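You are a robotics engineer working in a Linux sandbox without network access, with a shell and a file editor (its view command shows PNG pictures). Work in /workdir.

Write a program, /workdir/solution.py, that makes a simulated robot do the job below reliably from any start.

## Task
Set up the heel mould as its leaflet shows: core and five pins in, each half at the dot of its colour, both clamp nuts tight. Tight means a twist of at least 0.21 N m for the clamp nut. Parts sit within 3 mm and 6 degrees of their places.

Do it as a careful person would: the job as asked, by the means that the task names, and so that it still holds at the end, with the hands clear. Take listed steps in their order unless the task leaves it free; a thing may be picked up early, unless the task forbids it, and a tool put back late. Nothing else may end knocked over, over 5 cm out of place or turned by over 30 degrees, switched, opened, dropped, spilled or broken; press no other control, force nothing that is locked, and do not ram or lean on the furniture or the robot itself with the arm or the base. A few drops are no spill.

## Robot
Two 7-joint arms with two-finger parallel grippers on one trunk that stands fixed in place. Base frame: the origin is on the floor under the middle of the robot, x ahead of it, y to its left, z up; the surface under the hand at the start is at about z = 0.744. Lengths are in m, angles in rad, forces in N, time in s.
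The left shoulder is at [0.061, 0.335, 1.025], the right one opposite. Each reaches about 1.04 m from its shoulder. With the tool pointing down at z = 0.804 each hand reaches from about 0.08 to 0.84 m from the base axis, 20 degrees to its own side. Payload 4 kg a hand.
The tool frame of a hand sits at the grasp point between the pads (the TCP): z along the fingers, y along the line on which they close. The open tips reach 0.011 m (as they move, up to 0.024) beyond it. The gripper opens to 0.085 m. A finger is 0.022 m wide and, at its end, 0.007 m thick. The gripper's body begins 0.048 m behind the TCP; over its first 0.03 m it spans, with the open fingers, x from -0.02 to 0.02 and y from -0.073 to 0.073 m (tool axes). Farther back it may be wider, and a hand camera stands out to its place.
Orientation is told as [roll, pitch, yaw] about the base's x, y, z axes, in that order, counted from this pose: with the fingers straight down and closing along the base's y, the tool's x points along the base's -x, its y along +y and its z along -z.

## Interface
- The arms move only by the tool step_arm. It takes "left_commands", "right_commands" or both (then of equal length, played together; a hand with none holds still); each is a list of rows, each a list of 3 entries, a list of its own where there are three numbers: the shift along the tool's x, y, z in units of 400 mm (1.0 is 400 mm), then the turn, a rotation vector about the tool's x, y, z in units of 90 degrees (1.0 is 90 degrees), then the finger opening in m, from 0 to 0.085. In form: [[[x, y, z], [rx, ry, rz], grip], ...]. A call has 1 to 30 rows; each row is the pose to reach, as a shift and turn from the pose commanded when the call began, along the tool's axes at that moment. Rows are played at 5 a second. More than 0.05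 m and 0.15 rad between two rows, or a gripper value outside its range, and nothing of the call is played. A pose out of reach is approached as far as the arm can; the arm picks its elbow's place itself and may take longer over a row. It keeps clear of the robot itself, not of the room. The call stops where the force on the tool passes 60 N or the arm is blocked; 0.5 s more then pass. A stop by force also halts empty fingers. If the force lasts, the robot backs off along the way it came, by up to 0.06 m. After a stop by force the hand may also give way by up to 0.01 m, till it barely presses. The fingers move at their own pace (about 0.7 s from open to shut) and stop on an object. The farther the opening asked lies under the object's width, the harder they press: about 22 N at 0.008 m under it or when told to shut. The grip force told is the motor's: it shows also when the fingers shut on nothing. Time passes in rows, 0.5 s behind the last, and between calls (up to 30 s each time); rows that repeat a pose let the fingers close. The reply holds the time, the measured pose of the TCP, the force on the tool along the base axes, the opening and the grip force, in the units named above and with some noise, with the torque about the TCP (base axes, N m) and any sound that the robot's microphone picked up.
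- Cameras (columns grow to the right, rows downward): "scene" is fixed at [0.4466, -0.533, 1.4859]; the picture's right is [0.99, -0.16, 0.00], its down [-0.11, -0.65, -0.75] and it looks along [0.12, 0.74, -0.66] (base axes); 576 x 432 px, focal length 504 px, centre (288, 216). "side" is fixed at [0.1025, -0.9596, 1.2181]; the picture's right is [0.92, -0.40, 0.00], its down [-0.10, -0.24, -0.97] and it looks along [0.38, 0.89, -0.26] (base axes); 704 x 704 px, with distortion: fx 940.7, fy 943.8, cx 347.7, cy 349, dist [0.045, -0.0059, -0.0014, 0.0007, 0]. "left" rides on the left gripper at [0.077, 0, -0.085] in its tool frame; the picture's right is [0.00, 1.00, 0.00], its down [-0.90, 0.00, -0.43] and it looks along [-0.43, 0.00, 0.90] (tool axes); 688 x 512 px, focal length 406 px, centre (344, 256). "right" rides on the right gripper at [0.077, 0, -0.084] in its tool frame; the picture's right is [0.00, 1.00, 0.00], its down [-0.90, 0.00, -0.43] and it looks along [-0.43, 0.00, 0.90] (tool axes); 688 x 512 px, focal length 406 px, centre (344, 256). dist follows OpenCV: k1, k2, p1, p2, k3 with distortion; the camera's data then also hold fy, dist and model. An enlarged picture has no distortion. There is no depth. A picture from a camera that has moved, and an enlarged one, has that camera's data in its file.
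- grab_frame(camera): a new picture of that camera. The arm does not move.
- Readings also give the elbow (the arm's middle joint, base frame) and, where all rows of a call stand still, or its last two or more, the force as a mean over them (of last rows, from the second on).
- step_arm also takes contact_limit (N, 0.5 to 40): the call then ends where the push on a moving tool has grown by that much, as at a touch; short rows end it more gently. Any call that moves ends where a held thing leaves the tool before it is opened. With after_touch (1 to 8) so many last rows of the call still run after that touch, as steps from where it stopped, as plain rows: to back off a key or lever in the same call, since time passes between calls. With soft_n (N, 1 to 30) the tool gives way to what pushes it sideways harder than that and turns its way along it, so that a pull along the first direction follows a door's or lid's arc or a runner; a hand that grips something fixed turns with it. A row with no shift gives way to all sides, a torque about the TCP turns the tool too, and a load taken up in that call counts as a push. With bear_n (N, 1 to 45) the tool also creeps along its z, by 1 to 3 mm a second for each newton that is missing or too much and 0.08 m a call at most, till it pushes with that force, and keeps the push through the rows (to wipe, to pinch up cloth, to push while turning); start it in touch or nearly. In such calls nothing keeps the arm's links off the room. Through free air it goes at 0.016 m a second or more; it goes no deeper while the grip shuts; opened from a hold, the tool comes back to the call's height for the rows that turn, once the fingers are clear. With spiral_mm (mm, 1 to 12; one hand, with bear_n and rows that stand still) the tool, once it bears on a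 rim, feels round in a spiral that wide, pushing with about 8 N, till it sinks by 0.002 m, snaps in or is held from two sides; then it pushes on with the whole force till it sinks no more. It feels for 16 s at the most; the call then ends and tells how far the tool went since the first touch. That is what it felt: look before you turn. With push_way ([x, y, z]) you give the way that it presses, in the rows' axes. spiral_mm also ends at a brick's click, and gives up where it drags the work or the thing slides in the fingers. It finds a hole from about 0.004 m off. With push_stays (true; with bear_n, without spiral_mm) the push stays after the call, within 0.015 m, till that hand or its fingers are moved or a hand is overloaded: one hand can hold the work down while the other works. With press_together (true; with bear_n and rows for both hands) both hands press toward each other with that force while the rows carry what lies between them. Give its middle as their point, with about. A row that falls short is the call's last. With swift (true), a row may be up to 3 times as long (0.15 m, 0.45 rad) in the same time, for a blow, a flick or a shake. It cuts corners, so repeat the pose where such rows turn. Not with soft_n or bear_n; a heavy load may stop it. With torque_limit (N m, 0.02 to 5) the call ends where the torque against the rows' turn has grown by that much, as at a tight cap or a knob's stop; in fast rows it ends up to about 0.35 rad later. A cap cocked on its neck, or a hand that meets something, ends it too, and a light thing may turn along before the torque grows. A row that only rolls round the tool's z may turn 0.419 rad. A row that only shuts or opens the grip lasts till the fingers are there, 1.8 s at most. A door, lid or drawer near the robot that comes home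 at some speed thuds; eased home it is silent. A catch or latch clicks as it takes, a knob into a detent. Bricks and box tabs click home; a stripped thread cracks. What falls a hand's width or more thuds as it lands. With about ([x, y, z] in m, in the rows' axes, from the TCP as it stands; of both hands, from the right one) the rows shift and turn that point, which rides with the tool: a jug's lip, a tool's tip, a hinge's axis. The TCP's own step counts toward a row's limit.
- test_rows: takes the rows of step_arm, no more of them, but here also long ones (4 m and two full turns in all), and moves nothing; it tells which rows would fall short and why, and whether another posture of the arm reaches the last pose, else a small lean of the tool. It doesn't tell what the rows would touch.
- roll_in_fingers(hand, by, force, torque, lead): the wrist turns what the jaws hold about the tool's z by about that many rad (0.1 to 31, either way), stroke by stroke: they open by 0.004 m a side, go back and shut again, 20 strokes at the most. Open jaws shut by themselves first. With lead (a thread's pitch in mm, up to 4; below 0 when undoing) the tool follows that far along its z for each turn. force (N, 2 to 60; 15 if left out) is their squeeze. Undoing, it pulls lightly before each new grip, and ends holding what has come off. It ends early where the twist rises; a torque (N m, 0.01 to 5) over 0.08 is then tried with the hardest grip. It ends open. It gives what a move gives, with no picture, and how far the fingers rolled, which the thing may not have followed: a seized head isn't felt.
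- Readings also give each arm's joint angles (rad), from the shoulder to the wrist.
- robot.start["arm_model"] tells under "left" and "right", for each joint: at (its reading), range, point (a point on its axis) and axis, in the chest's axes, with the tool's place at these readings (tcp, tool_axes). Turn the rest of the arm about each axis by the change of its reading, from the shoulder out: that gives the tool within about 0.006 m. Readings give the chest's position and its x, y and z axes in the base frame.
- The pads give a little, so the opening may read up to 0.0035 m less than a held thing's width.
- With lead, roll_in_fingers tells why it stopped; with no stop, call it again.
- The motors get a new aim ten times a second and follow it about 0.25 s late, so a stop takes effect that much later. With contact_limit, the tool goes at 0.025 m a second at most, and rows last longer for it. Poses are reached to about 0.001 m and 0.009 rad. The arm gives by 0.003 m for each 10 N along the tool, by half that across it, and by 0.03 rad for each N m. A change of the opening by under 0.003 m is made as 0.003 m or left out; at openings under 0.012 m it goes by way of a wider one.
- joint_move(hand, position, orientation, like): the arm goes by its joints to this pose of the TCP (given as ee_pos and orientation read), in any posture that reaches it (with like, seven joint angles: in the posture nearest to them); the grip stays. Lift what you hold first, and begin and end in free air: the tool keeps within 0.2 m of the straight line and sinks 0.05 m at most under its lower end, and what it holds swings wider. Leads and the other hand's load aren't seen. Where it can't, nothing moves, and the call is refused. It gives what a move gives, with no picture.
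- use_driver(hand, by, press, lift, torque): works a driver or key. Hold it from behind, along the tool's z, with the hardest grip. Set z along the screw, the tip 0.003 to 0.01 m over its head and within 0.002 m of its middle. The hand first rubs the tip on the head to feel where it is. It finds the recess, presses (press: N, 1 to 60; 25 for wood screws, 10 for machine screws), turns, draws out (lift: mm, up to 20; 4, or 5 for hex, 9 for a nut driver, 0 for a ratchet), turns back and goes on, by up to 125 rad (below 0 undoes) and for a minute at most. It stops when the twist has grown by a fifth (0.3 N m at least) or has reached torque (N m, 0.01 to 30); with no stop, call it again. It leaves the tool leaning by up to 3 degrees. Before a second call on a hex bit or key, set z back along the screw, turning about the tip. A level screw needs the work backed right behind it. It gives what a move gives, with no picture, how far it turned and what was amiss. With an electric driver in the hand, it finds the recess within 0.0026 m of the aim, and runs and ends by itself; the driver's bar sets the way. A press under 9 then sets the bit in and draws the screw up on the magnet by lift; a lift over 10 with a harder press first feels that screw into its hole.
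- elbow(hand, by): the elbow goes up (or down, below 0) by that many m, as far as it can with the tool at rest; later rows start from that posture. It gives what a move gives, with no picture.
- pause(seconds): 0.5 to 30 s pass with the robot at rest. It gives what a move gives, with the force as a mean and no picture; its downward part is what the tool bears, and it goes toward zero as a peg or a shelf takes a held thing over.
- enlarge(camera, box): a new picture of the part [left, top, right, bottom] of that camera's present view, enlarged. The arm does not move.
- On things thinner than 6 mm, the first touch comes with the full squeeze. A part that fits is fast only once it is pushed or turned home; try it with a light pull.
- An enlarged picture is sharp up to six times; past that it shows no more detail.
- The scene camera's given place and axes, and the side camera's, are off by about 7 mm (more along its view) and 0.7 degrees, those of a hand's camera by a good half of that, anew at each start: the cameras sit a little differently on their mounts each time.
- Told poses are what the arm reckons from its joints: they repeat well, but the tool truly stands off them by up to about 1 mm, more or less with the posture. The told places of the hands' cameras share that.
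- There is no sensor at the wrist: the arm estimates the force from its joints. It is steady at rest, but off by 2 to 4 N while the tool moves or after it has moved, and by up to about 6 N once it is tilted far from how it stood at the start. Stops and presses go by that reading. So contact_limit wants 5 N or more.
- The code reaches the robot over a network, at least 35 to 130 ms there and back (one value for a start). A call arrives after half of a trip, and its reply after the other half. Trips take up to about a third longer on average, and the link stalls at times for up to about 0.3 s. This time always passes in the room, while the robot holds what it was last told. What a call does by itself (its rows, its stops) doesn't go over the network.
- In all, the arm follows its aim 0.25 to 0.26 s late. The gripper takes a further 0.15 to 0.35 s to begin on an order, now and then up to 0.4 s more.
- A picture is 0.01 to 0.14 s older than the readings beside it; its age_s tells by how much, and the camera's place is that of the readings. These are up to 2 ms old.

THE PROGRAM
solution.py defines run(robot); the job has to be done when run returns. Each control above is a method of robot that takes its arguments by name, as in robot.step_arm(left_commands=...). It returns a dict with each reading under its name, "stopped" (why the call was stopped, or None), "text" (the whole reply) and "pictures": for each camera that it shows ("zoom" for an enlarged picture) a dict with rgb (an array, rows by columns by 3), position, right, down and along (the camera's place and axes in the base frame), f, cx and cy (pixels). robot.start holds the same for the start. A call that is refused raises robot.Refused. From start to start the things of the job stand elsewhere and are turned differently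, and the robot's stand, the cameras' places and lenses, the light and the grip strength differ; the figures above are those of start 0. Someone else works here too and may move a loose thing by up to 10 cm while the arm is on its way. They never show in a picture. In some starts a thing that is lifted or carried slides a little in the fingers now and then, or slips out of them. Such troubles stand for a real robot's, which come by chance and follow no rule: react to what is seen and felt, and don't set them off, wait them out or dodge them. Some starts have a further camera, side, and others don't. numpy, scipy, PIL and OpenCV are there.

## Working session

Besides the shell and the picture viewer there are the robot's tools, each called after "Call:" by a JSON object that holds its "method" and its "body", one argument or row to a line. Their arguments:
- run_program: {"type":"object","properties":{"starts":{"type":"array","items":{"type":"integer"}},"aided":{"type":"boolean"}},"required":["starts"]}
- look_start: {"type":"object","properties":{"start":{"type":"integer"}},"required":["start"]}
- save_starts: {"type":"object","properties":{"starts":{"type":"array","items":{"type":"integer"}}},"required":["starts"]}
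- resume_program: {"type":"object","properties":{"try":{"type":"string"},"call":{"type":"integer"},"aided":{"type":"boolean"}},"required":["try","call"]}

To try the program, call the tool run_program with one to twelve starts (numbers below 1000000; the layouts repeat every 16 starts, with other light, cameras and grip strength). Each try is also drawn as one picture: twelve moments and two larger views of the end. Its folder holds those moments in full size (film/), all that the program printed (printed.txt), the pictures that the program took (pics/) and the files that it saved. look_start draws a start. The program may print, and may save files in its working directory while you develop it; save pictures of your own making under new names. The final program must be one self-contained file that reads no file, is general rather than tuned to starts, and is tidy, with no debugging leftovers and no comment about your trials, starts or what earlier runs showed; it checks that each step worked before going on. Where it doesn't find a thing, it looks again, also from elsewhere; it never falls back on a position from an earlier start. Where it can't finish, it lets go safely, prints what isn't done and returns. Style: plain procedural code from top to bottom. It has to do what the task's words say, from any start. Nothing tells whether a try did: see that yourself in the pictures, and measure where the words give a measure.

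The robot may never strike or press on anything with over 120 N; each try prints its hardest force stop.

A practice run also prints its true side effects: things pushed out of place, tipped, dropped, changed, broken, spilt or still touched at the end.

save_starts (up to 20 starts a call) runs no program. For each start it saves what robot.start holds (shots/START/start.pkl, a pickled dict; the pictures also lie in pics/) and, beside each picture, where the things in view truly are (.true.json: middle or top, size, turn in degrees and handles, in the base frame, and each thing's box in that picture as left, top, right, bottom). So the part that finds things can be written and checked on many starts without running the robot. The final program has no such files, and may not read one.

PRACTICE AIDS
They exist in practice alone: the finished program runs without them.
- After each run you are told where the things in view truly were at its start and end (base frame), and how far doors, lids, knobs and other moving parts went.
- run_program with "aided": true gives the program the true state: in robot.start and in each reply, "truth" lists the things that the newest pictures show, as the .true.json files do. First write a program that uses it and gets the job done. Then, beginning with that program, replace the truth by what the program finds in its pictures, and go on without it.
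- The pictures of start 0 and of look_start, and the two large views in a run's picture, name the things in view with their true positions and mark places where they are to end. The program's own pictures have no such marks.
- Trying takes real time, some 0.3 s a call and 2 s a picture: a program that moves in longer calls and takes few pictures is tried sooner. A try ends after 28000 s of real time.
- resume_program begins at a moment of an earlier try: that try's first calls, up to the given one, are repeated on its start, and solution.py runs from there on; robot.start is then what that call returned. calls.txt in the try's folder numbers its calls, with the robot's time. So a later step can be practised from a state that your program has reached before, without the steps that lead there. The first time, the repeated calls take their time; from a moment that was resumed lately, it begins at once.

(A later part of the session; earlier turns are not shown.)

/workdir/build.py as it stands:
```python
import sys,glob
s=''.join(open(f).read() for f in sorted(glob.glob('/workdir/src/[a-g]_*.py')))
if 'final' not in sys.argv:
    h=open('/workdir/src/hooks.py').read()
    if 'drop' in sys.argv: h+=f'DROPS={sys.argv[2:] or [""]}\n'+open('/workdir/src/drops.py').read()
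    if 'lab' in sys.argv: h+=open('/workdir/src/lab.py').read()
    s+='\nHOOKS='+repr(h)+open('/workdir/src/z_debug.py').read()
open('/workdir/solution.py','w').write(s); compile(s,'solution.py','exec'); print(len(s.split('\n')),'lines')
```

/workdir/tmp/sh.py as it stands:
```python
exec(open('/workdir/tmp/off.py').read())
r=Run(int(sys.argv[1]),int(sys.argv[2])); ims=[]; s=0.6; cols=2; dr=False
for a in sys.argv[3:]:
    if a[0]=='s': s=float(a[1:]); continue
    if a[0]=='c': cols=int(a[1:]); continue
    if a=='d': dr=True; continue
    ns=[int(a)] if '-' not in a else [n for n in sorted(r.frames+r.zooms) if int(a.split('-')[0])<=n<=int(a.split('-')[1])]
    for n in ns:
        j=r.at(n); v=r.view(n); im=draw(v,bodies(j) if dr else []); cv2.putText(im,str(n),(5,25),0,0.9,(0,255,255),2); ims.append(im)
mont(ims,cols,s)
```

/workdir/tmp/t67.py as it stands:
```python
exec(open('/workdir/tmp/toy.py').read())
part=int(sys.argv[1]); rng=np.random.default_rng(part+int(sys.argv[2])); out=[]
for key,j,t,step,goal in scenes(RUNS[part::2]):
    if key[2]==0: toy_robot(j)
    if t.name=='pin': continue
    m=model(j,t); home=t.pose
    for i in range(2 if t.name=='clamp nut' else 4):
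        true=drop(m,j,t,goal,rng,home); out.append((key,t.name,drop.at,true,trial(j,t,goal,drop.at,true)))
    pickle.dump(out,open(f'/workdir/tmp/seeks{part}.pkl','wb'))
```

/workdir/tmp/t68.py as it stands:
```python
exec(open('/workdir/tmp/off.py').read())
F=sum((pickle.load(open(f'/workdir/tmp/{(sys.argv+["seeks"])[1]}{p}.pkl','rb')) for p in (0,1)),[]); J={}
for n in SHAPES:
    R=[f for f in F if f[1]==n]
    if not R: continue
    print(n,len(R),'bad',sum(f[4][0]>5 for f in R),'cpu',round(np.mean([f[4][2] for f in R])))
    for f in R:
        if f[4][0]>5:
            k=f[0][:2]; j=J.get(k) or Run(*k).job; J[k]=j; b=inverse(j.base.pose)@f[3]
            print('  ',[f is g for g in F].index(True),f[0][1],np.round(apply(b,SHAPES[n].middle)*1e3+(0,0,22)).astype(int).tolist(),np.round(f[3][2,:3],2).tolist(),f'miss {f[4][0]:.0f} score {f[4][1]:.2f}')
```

Call:
{"method": "run_program", "body": {
  "starts": [63,65,66,67],
  "aided": true
}}

```text
start 63: the program ran to its end; ended at 2101 s after 1244 calls; force stops 0; side effects: none; picture: runs/043_start63/film.png
truly, at the start (base frame, m): pocket core middle [0.48, 0.047, 0.747], turned -112.0 degrees; core pin middle [0.738, 0.171, 0.754], turned -70.0 degrees; core pin middle [0.75, 0.141, 0.754], turned -70.0 degrees; core pin middle [0.761, 0.111, 0.754], turned -70.0 degrees; core pin middle [0.772, 0.081, 0.754], turned -70.0 degrees; core pin middle [0.783, 0.051, 0.754], turned -70.0 degrees; chase frame middle [0.49, -0.273, 0.74], turned -175.0 degrees; red dot mould half middle [0.646, 0.263, 0.747], turned -109.0 degrees; blue dot mould half middle [0.74, 0.28, 0.747], turned 64.0 degrees; top plate middle [0.488, 0.272, 0.741], turned -37.0 degrees; sprue bush middle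 [0.494, -0.157, 0.747], turned 114.0 degrees; clamp nut middle [0.464, -0.007, 0.743], turned -87.0 degrees; clamp nut middle [0.609, -0.125, 0.743], turned 160.0 degrees; red block heel middle [0.606, -0.374, 0.756], turned -75.0 degrees; red block heel middle [0.691, -0.369, 0.756], turned -107.0 degrees; gold trim plate middle [0.752, -0.295, 0.738], turned -72.0 degrees
truly, at the end (base frame, m): pocket core middle [0.641, 0.053, 0.757], turned -86.0 degrees; core pin middle [0.625, 0.037, 0.759], turned 154.0 degrees; core pin middle [0.658, 0.039, 0.759], turned -163.0 degrees; core pin middle [0.642, 0.027, 0.759], turned 49.0 degrees; core pin middle [0.622, 0.068, 0.759], turned -56.0 degrees; core pin middle [0.657, 0.07, 0.759], turned -72.0 degrees; chase frame middle [0.641, 0.049, 0.762], turned 93.0 degrees; red dot mould half middle [0.62, 0.048, 0.769], turned -87.0 degrees; blue dot mould half middle [0.661, 0.049, 0.769], turned -87.0 degrees; top plate middle [0.641, 0.049, 0.789], turned 93.0 degrees; sprue bush middle [0.641, 0.049, 0.795], turned -11.0 degrees; clamp nut middle [0.645, -0.016, 0.812], turned -86.0 degrees; clamp nut middle [0.637, 0.114, 0.812], turned 120.0 degrees; red block heel middle [0.606, -0.374, 0.756], turned -75.0 degrees; red block heel middle [0.691, -0.369, 0.756], turned -107.0 degrees; gold trim plate middle [0.752, -0.295, 0.738], turned -72.0 degrees

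start 65: the program ran to its end; ended at 2272 s after 1433 calls; force stops 0; side effects: none; picture: runs/043_start65/film.png
truly, at the start (base frame, m): pocket core middle [0.554, 0.128, 0.757], turned -16.0 degrees; core pin middle [0.728, -0.024, 0.764], turned -91.0 degrees; core pin middle [0.727, -0.088, 0.764], turned -91.0 degrees; core pin middle [0.726, -0.12, 0.764], turned -91.0 degrees; core pin middle [0.726, -0.152, 0.764], turned -91.0 degrees; chase frame middle [0.574, -0.284, 0.751], turned -6.0 degrees; red dot mould half middle [0.627, 0.129, 0.757], turned -85.0 degrees; blue dot mould half middle [0.744, 0.035, 0.757], turned 162.0 degrees; top plate middle [0.367, 0.052, 0.751], turned -76.0 degrees; sprue bush middle [0.546, -0.399, 0.757], turned 176.0 degrees; clamp nut middle [0.47, -0.154, 0.753], turned -82.0 degrees; clamp nut middle [0.414, -0.247, 0.753], turned 84.0 degrees; red block heel middle [0.492, -0.516, 0.767], turned -84.0 degrees; red block heel middle [0.577, -0.525, 0.767], turned -116.0 degrees; gold trim plate middle [0.649, -0.462, 0.748], turned -81.0 degrees
truly, at the end (base frame, m):

start 66: the program ran to its end; ended at 2249 s after 1406 calls; force stops 0; side effects: none; picture: runs/043_start66/film.png
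truly, at the start (base frame, m): pocket core middle [0.471, 0.045, 0.758], turned 63.0 degrees; core pin middle [0.759, -0.068, 0.765], turned -87.0 degrees; core pin middle [0.761, -0.1, 0.765], turned -87.0 degrees; core pin middle [0.762, -0.132, 0.765], turned -87.0 degrees; core pin middle [0.764, -0.164, 0.765], turned -87.0 degrees; core pin middle [0.766, -0.196, 0.765], turned -87.0 degrees; chase frame middle [0.646, -0.361, 0.751], turned 81.0 degrees; red dot mould half middle [0.581, 0.036, 0.758], turned 174.0 degrees; blue dot mould half middle [0.781, 0.058, 0.758], turned -168.0 degrees; top plate middle [0.632, 0.241, 0.752], turned -118.0 degrees; sprue bush middle [0.546, -0.15, 0.755], turned 25.0 degrees; clamp nut middle [0.453, -0.262, 0.754], turned 9.0 degrees; clamp nut middle [0.513, -0.408, 0.754], turned -111.0 degrees; red block heel middle [0.534, -0.55, 0.767], turned -84.0 degrees; red block heel middle [0.619, -0.559, 0.767], turned -116.0 degrees; gold trim plate middle [0.691, -0.496, 0.749], turned -81.0 degrees
truly, at the end (base frame, m): pocket core middle [0.638, -0.135, 0.768], turned -96.0 degrees; core pin middle [0.619, -0.148, 0.77], turned -62.0 degrees; core pin middle [0.652, -0.151, 0.77], turned -96.0 degrees; core pin middle [0.634, -0.161, 0.77], turned 145.0 degrees; core pin middle [0.621, -0.116, 0.77], turned 164.0 degrees; core pin middle [0.656, -0.12, 0.77], turned -65.0 degrees; chase frame middle [0.637, -0.138, 0.773], turned 84.0 degrees; red dot mould half middle [0.617, -0.136, 0.78], turned -96.0 degrees; blue dot mould half middle [0.657, -0.14, 0.78], turned -96.0 degrees; top plate middle [0.637, -0.138, 0.8], turned -96.0 degrees; sprue bush middle [0.637, -0.138, 0.806], turned -155.0 degrees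; clamp nut middle [0.63, -0.203, 0.823], turned 7.0 degrees; clamp nut middle [0.643, -0.074, 0.823], turned -147.0 degrees; red block heel middle [0.534, -0.55, 0.767], turned -84.0 degrees; red block heel middle [0.619, -0.559, 0.767], turned -116.0 degrees; gold trim plate middle [0.691, -0.496, 0.749], turned -81.0 degrees

start 67: the program ran to its end; ended at 1069 s after 752 calls; force stops 0; side effects: none; picture: runs/043_start67/film.png
truly, at the start (base frame, m): pocket core middle [0.557, 0.257, 0.75], turned -103.0 degrees; core pin middle [0.758, 0.262, 0.757], turned -83.0 degrees; core pin middle [0.762, 0.23, 0.757], turned -83.0 degrees; core pin middle [0.766, 0.198, 0.757], turned -83.0 degrees; core pin middle [0.77, 0.166, 0.757], turned -83.0 degrees; core pin middle [0.774, 0.135, 0.757], turned -83.0 degrees; chase frame middle [0.767, -0.188, 0.743], turned 2.0 degrees; red dot mould half middle [0.661, 0.237, 0.75], turned -113.0 degrees; blue dot mould half middle [0.759, 0.385, 0.75], turned 179.0 degrees; top plate middle [0.574, 0.47, 0.744], turned -51.0 degrees; sprue bush middle [0.54, 0.022, 0.75], turned -138.0 degrees; clamp nut middle [0.461, -0.055, 0.746], turned -54.0 degrees; clamp nut middle [0.45, -0.114, 0.746], turned -169.0 degrees; red block heel middle [0.613, -0.362, 0.759], turned -76.0 degrees; core pin rack middle [0.766, 0.198, 0.745], turned -83.0 degrees
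truly, at the end (base frame, m): pocket core middle [0.662, 0.062, 0.76], turned -89.0 degrees; core pin middle [0.646, 0.047, 0.762], turned 136.0 degrees; core pin middle [0.679, 0.048, 0.762], turned -59.0 degrees; core pin middle [0.663, 0.037, 0.762], turned -104.0 degrees; core pin middle [0.644, 0.079, 0.762], turned 31.0 degrees; core pin middle [0.679, 0.08, 0.762], turned -88.0 degrees; chase frame middle [0.663, 0.059, 0.765], turned 92.0 degrees; red dot mould half middle [0.642, 0.058, 0.772], turned -88.0 degrees; blue dot mould half middle [0.683, 0.06, 0.772], turned -88.0 degrees; top plate middle [0.662, 0.059, 0.792], turned -89.0 degrees; sprue bush middle [0.663, 0.06, 0.798], turned 133.0 degrees; clamp nut middle [0.664, -0.006, 0.815], turned -37.0 degrees; clamp nut middle [0.66, 0.124, 0.815], turned -37.0 degrees; red block heel middle [0.613, -0.362, 0.759], turned -76.0 degrees; red block heel middle [0.698, -0.36, 0.759], turned -108.0 degrees; gold trim plate middle [0.762, -0.288, 0.741], turned -73.0 degrees
```

```bash
cd /workdir && python3 build.py; for s in 63 65 66 67; do echo == $s $(grep -c DROP runs/043_start$s/log.txt); grep -E "PRINT|SOUGHT|FALLEN|LIFT|DRAG|CRASH|REFUSED|hardest|would meet|cpu" runs/043_start$s/log.txt | sed -E 's/\.0\b//g; s/SOUGHT ([a-z ]+ [0-9.]+) \(.*\) err/SOUGHT \1 err/' | grep -v -E "(FALLEN|SOUGHT)[a-z ]* (1 |0\.[89])" | cut -c1-120; done; pgrep -f t67.py; cat tmp/o0.txt tmp/o1.txt; python3 tmp/t68.py; python3 tmp/sh.py 043 65 1425-1433 s0.4 c4; cp tmp/a.png tmp/b.png; python3 -c "
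import cv2; a=cv2.imread('/workdir/runs/043_start65/film.png'); cv2.imwrite('/workdir/tmp/a.png',a[600:])"
```

```text
2227 lines
== 63 8
[524 790s] PRINT the right hand didn't get where it was sent
[528 797s] PRINT the red half isn't where it was
[560 851s]  FALLEN red half 0.73 [321.  83. 754.] [322.  84. 753.]
[560 851s]  SOUGHT red half 0.73 err [ 0.1  1.  -0.8] tilt 90 yaw -18
[657 1074s] PRINT the red half wasn't caught by the fingers
[747 1212s]  FALLEN blue half 0.79 [719. 246. 754.] [719. 246. 754.]
[747 1212s]  SOUGHT blue half 0.79 err [-0.9  0.2  0.4] tilt 90 yaw 131
[801 1323s] PRINT the blue half isn't where it was
[811 1345s] PRINT the blue half isn't where it was
[822 1370s] PRINT the right hand didn't get where it was sent
[822 1370s]  LIFT blue half ('left', np.float64(26.7), '(392.8 97.3 813.7 | 0 -0 -120)')
[832 1390s] PRINT the blue half isn't where it was
[891 1503s]  FALLEN blue half 0.79 [400. 111. 754.] [401. 111. 754.]
[891 1503s]  SOUGHT blue half 0.79 err [-0.5  0.4 -0.3] tilt 90 yaw 151
[1244 2101s] PRINT The heel mould is set up.
[1244 2101s] cpu 277 rss 282
== 65 8
[169 228s]  FALLEN core 0.79 [636.  21. 757.] [636.  21. 756.]
[169 228s]  SOUGHT core 0.79 err [-0.1  0.  -0.8] tilt 180 yaw 142
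[181 254s] PRINT the core wasn't caught by the fingers
[1433 2272s] PRINT The heel mould is set up.
[1433 2272s] cpu 249 rss 300
== 66 8
[232 353s] PRINT the core slipped out of the fingers
[527 752s] PRINT the pin slipped out of the fingers
[575 820s] PRINT the pin slipped out of the fingers
[707 1005s] PRINT the red half wasn't caught by the fingers
[790 1130s] PRINT the left hand didn't get where it was sent
[1087 1600s]  FALLEN sprue bush 0.7 [ 445. -132.  757.] [ 446. -132.  759.]
[1087 1600s]  SOUGHT sprue bush 0.7 err [-1.2 -2.3  0.6] tilt 90 yaw 78
[1347 2120s] PRINT the clamp nut isn't where it was
[1406 2249s] PRINT The heel mould is set up.
[1406 2249s] cpu 274 rss 328
== 67 8
[752 1069s] PRINT The heel mould is set up.
[752 1069s] cpu 103 rss 247
17999
18000
chase frame 24 bad 0 cpu 4
red half 24 bad 1 cpu 34
   36 19 [-8, -26, 53] [-0.11, 0.51, 0.86] miss 14 score 0.60
blue half 24 bad 1 cpu 36
   93 17 [-18, 112, 30] [-0.21, -0.37, -0.9] miss 99 score 0.00
top plate 24 bad 0 cpu 6
clamp nut 18 bad 1 cpu 11
   52 19 [92, -61, 35] [-0.0, 0.0, -1.0] miss 6 score 0.88
sprue bush 24 bad 0 cpu 4
core 24 bad 0 cpu 11
```

View /workdir/tmp/a.png

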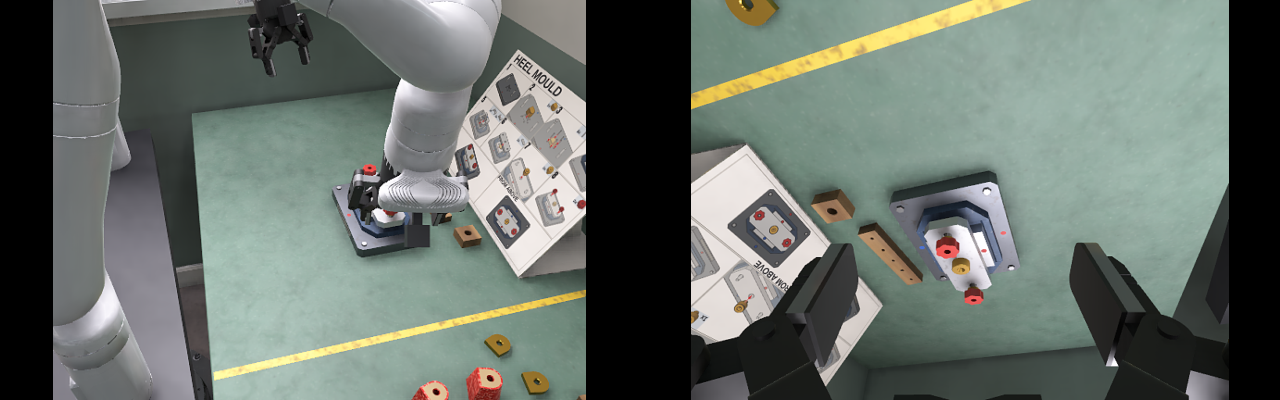

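```bash
cd /workdir && pgrep -af t67.py; python3 tmp/t68.py 2>/dev/null | tail -15; pkill -f t67.py; python3 build.py final; wc solution.py; awk 'length>120' solution.py | head -20
```

```text
chase frame 24 bad 0 cpu 4
red half 24 bad 1 cpu 34
   36 19 [-8, -26, 53] [-0.11, 0.51, 0.86] miss 14 score 0.60
blue half 24 bad 1 cpu 36
   93 17 [-18, 112, 30] [-0.21, -0.37, -0.9] miss 99 score 0.00
top plate 24 bad 0 cpu 6
clamp nut 20 bad 1 cpu 11
   52 19 [92, -61, 35] [-0.0, 0.0, -1.0] miss 6 score 0.88
sprue bush 24 bad 0 cpu 4
core 24 bad 0 cpu 11
2158 lines
  2157  13326 100739 solution.py
```

```bash
cd /workdir && sed -n 1,620p solution.py
```

```text
"""Set up the heel mould: core, five pins, chase frame, two halves, top plate, bush, two nuts.

Things are found by fitting their edges to pictures from the hand cameras. Poses are 4 x 4
matrices in the robot's base frame, in metres; drawings of the parts are in millimetres.
"""
import re
from itertools import product
from types import SimpleNamespace as Record

import cv2
import numpy as np
from scipy.interpolate import interp1d
from scipy.optimize import least_squares
from scipy.spatial import ConvexHull, cKDTree
from scipy.spatial.transform import Rotation

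MM = 0.001
DEG = np.pi / 180
HANDS = ("left", "right")
UP = np.array([0.0, 0.0, 1.0])


# ---------------------------------------------------------------- poses

def pose_of(shift=(0, 0, 0), turn=(0, 0, 0)):
    pose = np.eye(4)
    pose[:3, :3] = cv2.Rodrigues(np.array(turn, float))[0]
    pose[:3, 3] = shift
    return pose


def yawed(angle):
    return pose_of(turn=(0, 0, angle))


def shifted(pose, shift):
    return pose_of(shift) @ pose


def raised(pose, height):
    return shifted(pose, height * UP)


def backed(tool, distance):
    """A tool pose drawn back upwards, along the faces of the pads."""
    return shifted(tool, distance * unit(UP - tool[2, 1] * tool[:3, 1]))


def turned(pose, point, angle):
    """A pose turned about the vertical through a point."""
    return pose_of(point, angle * UP) @ shifted(pose, -point)


def pointing(place, way):
    """A pose at a place, with its z along a unit vector."""
    return pose_of(place) @ yawed(np.arctan2(way[1], way[0])) @ pose_of(turn=(0, np.arccos(way[2]), 0))


def inverse(pose):
    return np.linalg.inv(pose)


def apply(pose, points):
    return points @ pose[:3, :3].T + pose[:3, 3]


def turn_between(a, b):
    """Rotation vector, in the axes of pose a, that turns a into b."""
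    return Rotation.from_matrix(a[:3, :3].T @ b[:3, :3]).as_rotvec()


def length(vectors):
    return np.linalg.norm(vectors, axis=-1)


def unit(vectors):
    return vectors / (length(vectors)[..., None] + 1e-12)


DOWN = pose_of(turn=(0, np.pi, 0))
BELOW = pose_of()
SIDEWAYS = pose_of(turn=(np.pi / 2, 0, 0))
ACROSS = yawed(np.pi / 2)


# ---------------------------------------------------------------- the gripper's shape

def solid_of(corners):
    planes = np.unique(ConvexHull(corners).equations.round(6), axis=0)
    return Record(corners=corners, planes=planes)


def tip_reach(opening):
    """How far the fingertips stand beyond the TCP; they swing on links 57 mm long."""
    return np.sqrt(0.057 ** 2 - (opening / 2 - 0.006) ** 2) - 0.033


def gripper_boxes(opening):
    """(low, high) corners in the tool frame: six boxes of the fingers, then the hand."""
    gap, tip = opening / 2 / MM, tip_reach(opening) / MM
    finger = [((-11, gap, tip - 38), (11, gap + 7, tip)),
              ((-8, gap + 7, tip - 38), (8, gap + 14, tip - 6)),
              ((-17, max(gap - 12, min(gap, 6)), -50), (17, min(gap + 42, 76), tip - 38))]
    other = [((x0, -y1, z0), (x1, -y0, z1)) for (x0, y0, z0), (x1, y1, z1) in finger]
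    hand = [((-20, -74, -100), (20, 74, -48)), ((-40, -40, -300), (40, 40, -98)),
            ((35, -15, -125), (92, 15, -83)), ((35, -15, -125), (100, 15, -98)),
            ((-56, -15, -123), (-30, 15, -83)), ((30, -49, -175), (83, 49, -138))]
    return MM * np.array(finger + other + hand)


def fingers_shape(opening):
    """What the fingers hide in a picture: pad, back and links, as outlines from the fingertip's inner edge."""
    inner = max(-12, min(0, 6 - opening / 2 / MM))
    pieces = [(11.8, [(-0.5, 0.8), (7.8, 0.8), (7.8, -38), (-0.5, -38)]),
              (8.5, [(7, -5), (10, -5), (15, -11), (15, -38), (7, -38)]),
              (18, [(inner, -37), (24, -37), (40, -62), (inner, -62)])]
    solids = [solid_of(MM * np.array([(x, side * y, z) for x in (-width, width) for y, z in outline])
                       + (0, side * opening / 2, tip_reach(opening))) for width, outline in pieces for side in (-1, 1)]
    return Record(solids=solids, middle=np.zeros(3), radius=0.1)


def box_corners(boxes):
    picks = np.array([(i, j, k) for i in (0, 1) for j in (0, 1) for k in (0, 1)])
    return boxes[:, picks, (0, 1, 2)]


def gaps(points, tool, boxes):
    """The least distance of the points from each box of the tool, below 0 if one is inside."""
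    local = (points - tool[:3, 3]) @ tool[:3, :3]
    result = np.full(len(boxes), 0.02)
    local = local[((local > boxes[:, 0].min(0) - 0.02) & (local < boxes[:, 1].max(0) + 0.02)).all(axis=1)]
    for i, (low, high) in enumerate(boxes):
        level = local[(local[:, 2] > low[2] - 0.02) & (local[:, 2] < high[2] + 0.02)]
        if len(level):
            result[i] = min(0.02, np.maximum(low - level, level - high).max(axis=1).min())
    return result


def lowest(tool, boxes):
    return apply(tool, box_corners(boxes))[..., 2].min()


# ---------------------------------------------------------------- drawings of the parts
# The mould's frame: origin on top of the base plate, x towards the pocket's round end,
# y towards the blue dot. Every other part has its origin on its underside.

PLATE_HEIGHT = 22.2 * MM
PIN_HOLES = [(-20.3, 17.6), (-20.3, -17.6), (22.0, 0.0), (11.5, 16.3), (11.5, -16.3)]
STUDS = [(65.0, 0.0), (-65.0, 0.0)]
RACK_HOLES = [(32.0 * i, 0.0) for i in range(-2, 3)]


def circle(radius, x=0.0, y=0.0, corners=24):
    angles = np.arange(corners) * 2 * np.pi / corners
    return np.c_[x + radius * np.cos(angles), y + radius * np.sin(angles)]


def mirrored(half):
    return np.array(list(half) + [(x, -y) for x, y in half[::-1] if y], float)


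def slab(x, y, cut_x=0.0, cut_y=0.0):
    corners = [(x, y - cut_y), (x - cut_x, y), (cut_x - x, y), (-x, y - cut_y)]
    return mirrored(list(dict.fromkeys(corners)))


def line(outline, z, pitch=4.0):
    """Points along a closed outline, each with its direction."""
    rows = []
    for a, b in zip(outline, np.roll(outline, -1, axis=0)):
        count = max(1, int(length(b - a) / pitch))
        rows += [[*(a + (b - a) * (i + 0.5) / count), z, *unit(b - a), 0] for i in range(count)]
    return np.array(rows)


def rim(radius, z, x=0.0, y=0.0):
    return line(circle(radius * 1.008, x, y), z)[::1 if radius > 8 else 2]


def skin_of(outline, low, high):
    """Points on the faces of a convex prism, each with its outward normal."""
    pitch = min(3.0, np.ptp(outline, axis=0).min() / 3)
    border = line(outline, 0, 3.0)
    outward = np.c_[border[:, 4], -border[:, 3], border[:, 5]]
    outward *= np.sign(((border[:, :2] - outline.mean(0)) * outward[:, :2]).sum(1))[:, None]
    rows = [np.c_[border[:, :3] + z * UP, outward]
            for z in np.linspace(low, high, int((high - low) / 5) + 2)]
    xs, ys = (np.arange(a + pitch / 2, b, pitch) for a, b in zip(outline.min(0), outline.max(0)))
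    contour = outline.astype(np.float32)
    inner = [(x, y) for x in xs for y in ys if cv2.pointPolygonTest(contour, (x, y), True) > 0.5]
    rows += [np.array([(x, y, z, 0, 0, way) for x, y in inner]) for z, way in ((low, -1), (high, 1))]
    return np.vstack(rows)


def holds_at(x, y, level, width, leans=(0, 6, 12, 20, 30), side=DOWN, flips=(0, 180), aside=None):
    """Grips from one side of the part, leaning either way and with the hand flipped about its own axis.

    The fingertips' leading corner comes down to the level, so far aside of (x, y).
    """
    holds = []
    for flip, lean in product(flips, sorted({way * lean for lean in leans for way in (-1, 1)})):
        corner = -np.copysign(MM, lean)
        offset = aside or np.interp(abs(lean), (0, 10, 20, 30, 45, 60, 90), (11, 8, 5, 4, 4, -1, -7))
        tool = (pose_of(MM * np.array([x, y, level])) @ side @ pose_of((corner * offset, 0, 0), (0, lean * DEG, 0))
                @ pose_of((-corner * 11, 0, -tip_reach(width * MM))) @ yawed(flip * DEG))
        holds.append(Record(tool=tool, width=width * MM, spot=(x * MM, y * MM)))
    return holds


def shape_of(colour, prisms, lines, anchor, posts=(), dots=(), underside=(), hub=0, turns=1, reversible=False,
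             tilts=((0, 0),), tumbles=(), holds=()):
    """A part's model.

    prisms: convex (outline, low, high).
    lines: its edges.
    anchor: (point, colour, radius) of a patch that is easy to spot.
    posts: upright cylinders or corners, as (x, y, radius, low, high).
    dots: (point, colour).
    underside: the edges to go by when it is upside down.
    hub: the height up to which it has another colour.
    turns: its symmetry about z, 0 if it is round.
    reversible: whether it is the same upside down.
    tilts: turns about x and y at which it may be laid out.
    tumbles: those at which it may also rest after a fall, the handiest first.
    holds: the ways to grip it.
    """
    prisms = [(np.array(outline, float), low, high) for outline, low, high in prisms]
    solids = [solid_of(MM * np.array([(x, y, z) for x, y in outline for z in (low, high)]))
              for outline, low, high in prisms]
    corners = np.vstack([solid.corners for solid in solids])
    middle = (corners.min(0) + corners.max(0)) / 2
    skin = np.vstack([skin_of(*prism) for prism in prisms])
    edges, underside = (np.vstack(rows) * (MM, MM, MM, 1, 1, 1) for rows in (lines, underside or lines))
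    return Record(colour=colour, solids=solids, corners=corners, middle=middle,
                  radius=length(corners - middle).max(), skin=MM * skin[:, :3], normals=skin[:, 3:],
                  edges=edges, underside=underside, hub=MM * hub, posts=MM * np.array(posts),
                  anchor=(MM * np.array(anchor[0]), anchor[1], MM * anchor[2]),
                  dots=[(MM * np.array(point), shade) for point, shade in dots],
                  turns=turns, reversible=reversible, tilts=tilts, tumbles=tumbles,
                  holds=[hold for hold in holds
                         if gaps(MM * skin[:, :3], hold.tool, gripper_boxes(hold.width + 5 * MM)).min() > 0])


def base_shape():
    outline = slab(105, 75, 8, 8)
    bolts = [(circle(6, x, y, 6), 0, 4) for x in (-92, 92) for y in (-61, 61)]
    studs = [(circle(radius, x, y, 12), low, high) for x, y in STUDS
             for radius, low, high in ((5.6, 0, 24), (4.1, 24, 54))]
    return shape_of(
        "grey", [(slab(106, 76, 8, 8), -22, -1), (outline, -1, 0)] + bolts + studs,
        [line(outline, 0, 8), rim(4, 0, 0, 64), rim(4, 0, 0, -64)]
        + [rim(3.4, 0, x, y) for x, y in PIN_HOLES] + [rim(2.9, 54, x, y) for x, y in STUDS],
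        ((0, -64, 0), "red", 4), dots=[((0, -64, 0), "red"), ((0, 64, 0), "blue")])


def core_shape():
    outline = mirrored([(-21.3, 11.85), (-1.0, 12.7), (5.35, 11.65), (9.75, 8.7), (12.35, 4.6), (13.35, 0)])
    face = mirrored([(-19.25, 10.75), (-1.3, 11.5), (4.35, 10.65), (8.5, 8.2), (11.2, 4.4), (12.1, 0)])
    return shape_of(
        "brass", [(outline, 1.75, 24.25), (face, 0, 26)],
        [line(face, 26, 2), line(outline, 24.25, 2), line(outline, 1.75, 2)],
        ((-3.5, 0, 15), "brass", 15), posts=[(-21.3, y, 0, 2, 24) for y in (-11.85, 11.85)] + [(1.0, 0, 11.9, 2, 24)],
        reversible=True, tumbles=[(90, 0), (0, -90)],
        holds=holds_at(-3, 0, 14, 25.4) + holds_at(-3, 0, 6, 25.4, (45, 90))
        + holds_at(-4, 0, 8, 34.7, (0, 12, 30, 45, 90), ACROSS @ DOWN)
        + holds_at(-4, -5, 13, 26, (0, 20, 90), SIDEWAYS))


def pin_shape():
    """A pin that lies is gripped no deeper than it is thick: across its middle or an end, or from end to end."""
    holds = holds_at(0, 0, 21, 4, flips=[0])
    for lean in (45, 60):
        down, aside = 22 * np.sin(lean * DEG), 22 * np.cos(lean * DEG) - 1.4
        holds += holds_at(0, 0, 26 - down, 4, [lean], flips=[0], aside=aside)
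    for aside in (0, -8, 8, -15, 15):
        holds += holds_at(aside, -1.4, 15, 30, [0], SIDEWAYS)
        holds += holds_at(0, -1.4, 15 + aside, 4, (0, 14, 28) if abs(aside) < 10 else [0], SIDEWAYS @ ACROSS)
    for aside in (4, -1):
        holds += holds_at(0, -1.4, 15, 30, (7, 14), SIDEWAYS, aside=aside)
    return shape_of(
        "grey", [(circle(2, corners=12), 0.7, 29.3), (circle(1.3, corners=12), 0, 30)],
        [rim(1.3, 0), line(circle(2), 0.7), rim(2, 29.3), rim(1.3, 30)],
        ((0, 0, 15), "grey", 8), posts=[(0, 0, 2, 1, 29)], turns=0, tilts=[(0, 90)], holds=holds)


def frame_shape():
    outline = slab(82.1, 51.8, 30.1, 21.8)
    end = mirrored([(82.1, 30), (52, 51.8), (43.6, 51.8)])
    bar = np.array([(-43.6, 40.6), (43.6, 40.6), (43.6, 51.8), (-43.6, 51.8)])
    return shape_of(
        "blue", [(piece * side, 0, 13) for piece in (end, bar) for side in (-1, 1)],
        [line(outline, 13, 5), line(outline, 0, 8), line(slab(43.6, 40.6), 0, 6)]
        + [rim(5.9, 13, x, y) for x, y in STUDS],
        ((0, 0, 10), "blue", 90), turns=2,
        holds=holds_at(0, 46.2, 2, 11.2, leans=(0, 6, 12, 20)))


def half_shape(colour, side):
    arc = [(4.5 + 25.4 * np.sin(a), 25.4 * np.cos(a)) for a in np.linspace(0, np.pi / 2, 7)]
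    cavity = [(-30.2, 23.6)] + arc
    outline = [(-30.2, 0)] + cavity + [(42.8, 0), (42.8, 39.7), (-42.8, 39.7), (-42.8, 0)]
    pieces = [[a, b, (b[0], 39.7), (a[0], 39.7)] for a, b in zip(cavity[:4], cavity[1:5])]
    pieces += [[a, b, (42.8, b[1]), (42.8, a[1])] for a, b in zip(cavity[4:], cavity[5:])]
    pieces += [[cavity[4], (42.8, cavity[4][1]), (42.8, 39.7), (cavity[4][0], 39.7)],
               [(-42.8, 0), (-30.2, 0), (-30.2, 39.7), (-42.8, 39.7)]]
    outline = np.array(outline) * (1, side)
    dot, back, leg = (0, 32.6 * side, 26), (-4.4, 32.3 * side), (-36.5, 10 * side)
    holds = (holds_at(*back, 15.5, 15) + holds_at(-36.5, 7 * side, 8, 12.6, side=ACROSS @ DOWN)
             + holds_at(*back, 4, 15, [45]) + holds_at(*back, 22, 15, (0, 45), BELOW)
             + holds_at(*leg, 4, 12.6, [45], ACROSS @ DOWN) + holds_at(*leg, 22, 12.6, [45], ACROSS @ BELOW))
    for x, y, lean, way in ((0, 20, 0, 1), (0, 20, 45, 1), (-32, 20, 90, 1), (32, 20, 90, 1), (0, 36, 0, -1)):
        holds += holds_at(x, y * side, 13, 26, [lean], yawed(np.arccos(way * side)) @ SIDEWAYS)
    return shape_of(
        "grey", [(np.array(piece) * (1, side), 0, 26) for piece in pieces],
        [line(outline, 26, 3), line(outline, 0, 9), rim(4, 26, *dot[:2])],
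        (dot, colour, 4), dots=[(dot, colour)], underside=[line(outline, 0, 3), line(outline, 26, 9)],
        posts=[(x, y, 0, 2, 26) for x, y in outline if abs(y) in (0, 39.7)],
        tumbles=[(-90 * side, 0), (0, 90), (0, -90), (0, 180), (90 * side, 0)],
        holds=holds)


def top_shape():
    outline = slab(82.1, 29.1, 10.1, 10.1)
    return shape_of(
        "grey", [(outline, 0, 14)],
        [line(outline, 14), line(outline, 0, 12), rim(7.4, 14)] + [rim(5.75, 14, x, y) for x, y in STUDS],
        ((0, 0, 14), "grey", 52), turns=2, holds=holds_at(0, 0, 2.5, 58.2, leans=(0, 6, 12, 20)))


def bush_shape():
    return shape_of(
        "brass", [(circle(4.2), 0, 0.9), (circle(6), 0.9, 13.5), (circle(13), 13.5, 24.7), (circle(12.1), 24.7, 25.6)],
        [rim(4.2, 0), rim(6, 13.5), rim(13, 13.5), rim(13, 24.7), rim(12.1, 25.6), rim(5.6, 25.6)],
        ((0, 0, 16), "brass", 13), posts=[(0, 0, 6, 1.2, 13.5), (0, 0, 13, 13.5, 24.7)],
        turns=0, tilts=((0, 0), (0, 61), (0, 90), (0, 180)),
        holds=holds_at(0, 0, 15, 26, (0, 10, 20, 30, 45, 60, 90), flips=[0])
        + holds_at(0, 0, 24, 26, (0, 20, 45), BELOW, flips=[0]))


def nut_shape():
    angles = np.arange(56) * 2 * np.pi / 56
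    outline = circle(1, corners=56) * (14.02 + 1.05 * np.cos(7 * angles))[:, None]
    return shape_of(
        "red", [(circle(8.8, corners=12), 0, 6), (circle(14.6), 6, 18)],
        [line(outline, 18), line(outline, 6)[::2], rim(4.32, 18), rim(8.8, 0), rim(4.5, 0)],
        ((0, 0, 13), "red", 14), hub=6, turns=7,
        posts=[(0, 0, 8.8, 0, 6)] + [(x, y, 3.4, 6, 18) for x, y in circle(11.7, corners=7)],
        tumbles=[*circle(90, corners=35)[:5], *circle(45, corners=21)[:3], (0, 180)],
        holds=holds_at(0, 0, 6, 29.4, (0, 6, 12, 20, 30, 90)) + holds_at(0, 0, 6, 29.4, [90], ACROSS @ DOWN)
        + holds_at(0, 0, 3, 29.4, [45], ACROSS @ DOWN) + holds_at(0, 0, 17, 29.4, (0, 45), ACROSS @ BELOW))


def rack_shape():
    return shape_of(
        "wood", [(slab(80, 15), 0, 16)],
        [line(slab(80, 15), 16), line(slab(80, 15), 0, 8)] + [rim(3.25, 16, x, y) for x, y in RACK_HOLES],
        ((0, 0, 12), "wood", 55), turns=2)


def stand_shape():
    return shape_of(
        "wood", [(slab(20, 20), 0, 20)], [line(slab(20, 20), 20), line(slab(20, 20), 0, 8), rim(7, 20)],
        ((0, 0, 12), "wood", 22), turns=4)


SHAPES = {"base plate": base_shape(), "pin rack": rack_shape(), "chase frame": frame_shape(),
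          "red half": half_shape("red", -1), "blue half": half_shape("blue", 1),
          "top plate": top_shape(), "bush stand": stand_shape(), "clamp nut": nut_shape(),
          "sprue bush": bush_shape(), "core": core_shape(), "pin": pin_shape()}


def tumbled(shape):
    """The model of a part that may have fallen: it can rest in more ways, and its dot may be out of sight."""
    anchor = (shape.skin.mean(0), shape.colour, 0.65 * shape.radius) if shape.dots else shape.anchor
    return Record(**{**vars(shape), "tilts": [*shape.tilts, *shape.tumbles], "anchor": anchor})


def resting(shape, tilt, yaw):
    """Pose of a part that rests on the plane z = 0 with its middle over the origin."""
    pose = yawed(yaw) @ pose_of(turn=np.r_[tilt, 0] * DEG)
    return shifted(pose, -np.r_[apply(pose, shape.middle)[:2], apply(pose, shape.corners)[:, 2].min()])


def top_of(shape, pose):
    return apply(pose, shape.corners)[:, 2].max()


def yaws_of(shape, tilt, step):
    """Angles about the vertical, a step apart, at which a part that rests at this tilt looks different."""
    turns = shape.turns if length(tilt) % 180 == 0 else 1
    return np.arange(0, 2 * np.pi / turns, step) if turns else [0]


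def twins(shape, pose):
    """The poses in which a part looks and fits the same."""
    count = shape.turns or 24
    flip = pose_of(2 * shape.middle * UP, (np.pi, 0, 0))
    sides = [pose, pose @ flip] if shape.reversible else [pose]
    return [side @ yawed(2 * np.pi * i / count) for side in sides for i in range(count)]


# ---------------------------------------------------------------- pictures

DIRECTIONS = 12
SURE, GOOD, LIKELY = 0.78, 0.68, 0.55
BENCH_CHROMA = np.float32([-0.155, -0.12])


def told_pose(picture):
    axes = np.stack([picture["right"], picture["down"], picture["along"]], axis=1)
    return pose_of(picture["position"], Rotation.from_matrix(axes).as_rotvec())


def chroma_of(image):
    """Red and blue, each as the logarithm of its ratio to green."""
    levels = np.log(image + 6.0)
    return levels[..., ::2] - levels[..., 1:2]


def view_of(picture, arm, opening):
    """A hand camera's picture, with its corrected pose and the fingers that stand in it."""
    told = told_pose(picture)
    return Record(image=cv2.GaussianBlur(picture["rgb"].astype(np.float32), (0, 0), 0.8),
                  told=told, pose=told @ arm.correction, tool=told @ inverse(arm.mount),
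                  f=picture["f"], centre=np.array([picture["cx"], picture["cy"]]) - 0.5,
                  size=np.array(picture["rgb"].shape[1::-1]), fingers=fingers_shape(opening),
                  bench_chroma=arm.bench_chroma, masks={}, responses={})


def project(view, points):
    local = (points - view.pose[:3, 3]) @ view.pose[:3, :3]
    return local[..., :2] / np.maximum(local[..., 2:], 0.01) * view.f + view.centre


def unproject(view, pixel, height):
    ray = view.pose[:3, :3] @ np.r_[(pixel - view.centre) / view.f, 1]
    return view.pose[:3, 3] + ray * (height - view.pose[2, 3]) / min(ray[2], -0.05)


def pixel_size(view, point):
    return max((point - view.pose[:3, 3]) @ view.pose[:3, 2], 0.03) / view.f


def in_picture(view, pixels):
    return ((pixels > 3) & (pixels < view.size - 4)).all(axis=-1)


def sample(image, pixels):
    columns = np.clip(np.rint(pixels[..., 0]), 0, image.shape[1] - 1).astype(int)
    rows = np.clip(np.rint(pixels[..., 1]), 0, image.shape[0] - 1).astype(int)
    return image[rows, columns]


def mask_of(view, colour):
    """Pixels of a colour, judged against the bench's green to take out the colour cast, which glare lacks."""
    if not view.masks:
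        glare = np.clip((view.image[..., 1:2] - 220) / 30, 0, 1)
        red, blue = np.moveaxis(chroma_of(view.image) - (1 - glare) * view.bench_chroma - glare * BENCH_CHROMA, 2, 0)
        purple, warm = red + blue, red - blue
        view.masks.update(
            bench=(purple < 0.15) & (warm > -0.14) & (warm < 0.18),
            grey=(purple > 0.15) & (warm > -0.12) & (warm < 0.22),
            red=(red > 0.38) & (purple > 0.42), blue=(warm < -0.12) & (blue > 0.17),
            brass=(warm > 0.2) & (purple < 0.12) | (glare[..., 0] > 0.6) & (red < 0.38),
            wood=(red > 0.27) & (blue < -0.02) & (purple > 0.06) & (purple < 0.42))
    return view.masks[colour]


def silhouette(view, bodies):
    """Pixels covered by any of the (shape, pose) bodies."""
    mask = np.zeros(view.image.shape[:2], np.uint8)
    for shape, pose in bodies:
        for solid in shape.solids:
            pixels = np.clip(project(view, apply(pose, solid.corners)), -5000, 5000)
            cv2.fillConvexPoly(mask, cv2.convexHull(np.rint(pixels).astype(np.int32)), 1)
    return mask > 0


def disc(radius):
    return cv2.getStructuringElement(cv2.MORPH_ELLIPSE, (2 * int(radius) + 1,) * 2)


def grown(mask, radius):
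    return cv2.dilate(mask.astype(np.uint8), disc(radius)) > 0


def hidden(eye, points, bodies):
    """Which points have one of the (shape, pose) bodies between them and the eye."""
    result = np.zeros(len(points), bool)
    sight = unit(points - eye)
    for shape, pose in bodies:
        towards = apply(pose, shape.middle) - eye
        near = np.flatnonzero(towards @ towards - (sight @ towards) ** 2 < shape.radius ** 2)
        if not len(near):
            continue
        starts = (points[near] - pose[:3, 3]) @ pose[:3, :3]
        rays = (eye - points[near]) @ pose[:3, :3]
        for solid in shape.solids:
            outside = starts @ solid.planes[:, :3].T + solid.planes[:, 3] + 0.2 * MM
            rates = rays @ solid.planes[:, :3].T + 1e-12
            crossing = -outside / rates
            enters = np.where(rates < 0, crossing, 0).max(axis=1)
            leaves = np.where(rates > 0, crossing, 1).min(axis=1)
            result[near] |= enters < leaves
    return result


def in_sight(view, points, bodies):
    return (in_picture(view, project(view, points))
            & ~hidden(view.pose[:3, 3], points, [(view.fingers, view.tool), *bodies]))


def visible_edges(view, shape, pose, others):
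    """The edge points in sight, their pixels and picture normals, and the share that is in sight."""
    eye = (view.pose[:3, 3] - pose[:3, 3]) @ pose[:3, :3]
    rows = [shape.edges if pose[2, 2] > -0.5 else shape.underside]
    for x, y, radius, low, high in shape.posts:
        span = max(np.hypot(eye[0] - x, eye[1] - y), radius, 1e-6)
        bearing, aside = np.arctan2(eye[1] - y, eye[0] - x), np.arccos(radius / span)
        rows += [[(x + radius * np.cos(angle), y + radius * np.sin(angle), z, 0, 0, 1)
                  for z in np.arange(low + 0.5 * MM, high, 1.5 * MM if radius else 4 * MM)]
                 for angle in (bearing - aside, bearing + aside)]
    edges = np.vstack(rows)
    edges = edges[~hidden(eye, edges[:, :3], [(shape, np.eye(4))])]
    points = apply(pose, edges[:, :3])
    seen = in_sight(view, points, others)
    points, tangents = points[seen], edges[seen, 3:] @ pose[:3, :3].T
    pixels = project(view, points)
    along = unit(project(view, points + 0.1 * MM * tangents) - pixels)
    return points, pixels, along[:, ::-1] * (-1, 1), seen.sum() / max(len(seen), 1)


def edge_offsets(view, pixels, normals, span):
    """Distance along each normal to the likeliest edge within span pixels, and its strength."""
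    steps = np.arange(-np.ceil(2 * span) - 2, np.ceil(2 * span) + 3) / 2
    profile = 0
    for aside in (-1.5, 0, 1.5):
        start = pixels + aside * normals[:, ::-1] * (1, -1)
        spots = (start[:, None] + steps[:, None] * normals[:, None]).astype(np.float32)
        profile = profile + cv2.remap(view.image, spots, None, cv2.INTER_LINEAR,
                                      borderMode=cv2.BORDER_REPLICATE) / 3
    slope = length(profile[:, 2:] - profile[:, :-2])
    before, here, after, steps = slope[:, :-2], slope[:, 1:-1], slope[:, 2:], steps[2:-2]
    merit = ((here >= before) & (here > after)) * np.sqrt(here) * np.exp(-(steps / span) ** 2)
    best = np.arange(len(pixels)), merit.argmax(axis=1)
    bend = np.minimum(before[best] - 2 * here[best] + after[best], -1e-6)
    fine = np.clip(0.25 * (before[best] - after[best]) / bend, -0.5, 0.5)
    return steps[best[1]] + fine, here[best] * (merit[best] > 0)


def fit(views, shape, pose, others, spread, span, axes=None):
    """Refine a pose on the pictures' edges, which are sought span metres around the model's.

    spread: how far the pose may shift along and turn about the axes (upright ones if not given).
    """
    axes = pose_of(apply(pose, shape.middle)) if axes is None else axes
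    spread, start, change = np.array(spread), inverse(axes) @ pose, np.zeros(6)
    for share in (1, 1, 0.7, 0.5, 0.35, 0.25, 0.2):
        rows, errors = [], []
        for view in views:
            points, pixels, normals, _ = visible_edges(view, shape, pose, others)
            if len(points) < 6:
                continue
            size = pixel_size(view, points.mean(0))
            within = max(share * span / size, 0.4 * MM / size, 1.5)
            offsets, strengths = edge_offsets(view, pixels, normals, within)
            depths = (points - view.pose[:3, 3]) @ view.pose[:3, 2]
            pull = np.c_[normals * view.f, -(normals * (pixels - view.centre)).sum(1)] / depths[:, None]
            pull = pull @ view.pose[:3, :3].T @ axes[:3, :3]
            row = np.c_[pull, np.cross(apply(inverse(axes), points), pull)] * spread
            rows.append(row[strengths > 4] / (0.4 * within))
            errors.append(offsets[strengths > 4] / (0.4 * within))
        if not rows:
            break
        rows, errors, step = np.vstack(rows), np.concatenate(errors), np.zeros(6)
        for _ in range(5):
            weighted = rows.T / (1 + (errors - rows @ step) ** 2) ** 2
            step = np.linalg.solve(weighted @ rows + np.eye(6), weighted @ errors - change)
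        change += step
        pose = axes @ pose_of(*(change * spread).reshape(2, 3)) @ start
    return pose


def grain_of(shape):
    """The detail at which a part is first searched."""
    return max(shape.radius / 40, 0.5 * MM)


def edge_response(view, scale):
    """How much each pixel of the shrunken picture looks like an edge, for each direction."""
    if scale not in view.responses:
        small = cv2.resize(view.image, None, fx=scale, fy=scale, interpolation=cv2.INTER_AREA)
        dx, dy = (cv2.Sobel(small, cv2.CV_32F, *order) / 8 for order in ((1, 0), (0, 1)))
        cos, sin = (dx * dx - dy * dy).sum(2), 2 * (dx * dy).sum(2)
        power = np.hypot(cos, sin) + 1e-6
        strength = np.sqrt(power) / (np.sqrt(power) + 8)
        view.responses[scale] = np.stack([
            cv2.GaussianBlur(strength * (0.5 + (cos * np.cos(a) + sin * np.sin(a)) / (2 * power)) ** 6, (0, 0), 0.7)
            for a in np.arange(DIRECTIONS, dtype=np.float32) * 2 * np.pi / DIRECTIONS])
    return view.responses[scale]


def slide(view, shape, pose, others, span):
    """Shift a pose level, by up to span, to where its edges match best. Gives (match, pose)."""
    _, pixels, normals, share = visible_edges(view, shape, pose, others)
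    if len(pixels) < 8:
        return 0.0, pose
    middle = apply(pose, shape.middle)
    size = pixel_size(view, middle)
    scale = min(1.0, 2 ** (round(2 * np.log2(size / grain_of(shape))) / 2))
    response = edge_response(view, scale)
    limit = int(np.ceil(span / size * scale))
    steps = np.arange(-limit, limit + 1)
    columns, rows = np.rint((pixels + 0.5) * scale - 0.5).astype(int).T
    ways = np.rint(np.arctan2(normals[:, 1], normals[:, 0]) / np.pi * DIRECTIONS).astype(int) % DIRECTIONS
    rows = np.clip(rows[:, None] + steps, 0, response.shape[1] - 1)
    columns = np.clip(columns[:, None] + steps, 0, response.shape[2] - 1)
    match = response[ways[:, None, None], rows[:, :, None], columns[:, None, :]].mean(axis=0)
    row, column = np.unravel_index(match.argmax(), match.shape)
    spot = unproject(view, project(view, middle) + steps[[column, row]] / scale, middle[2])
```

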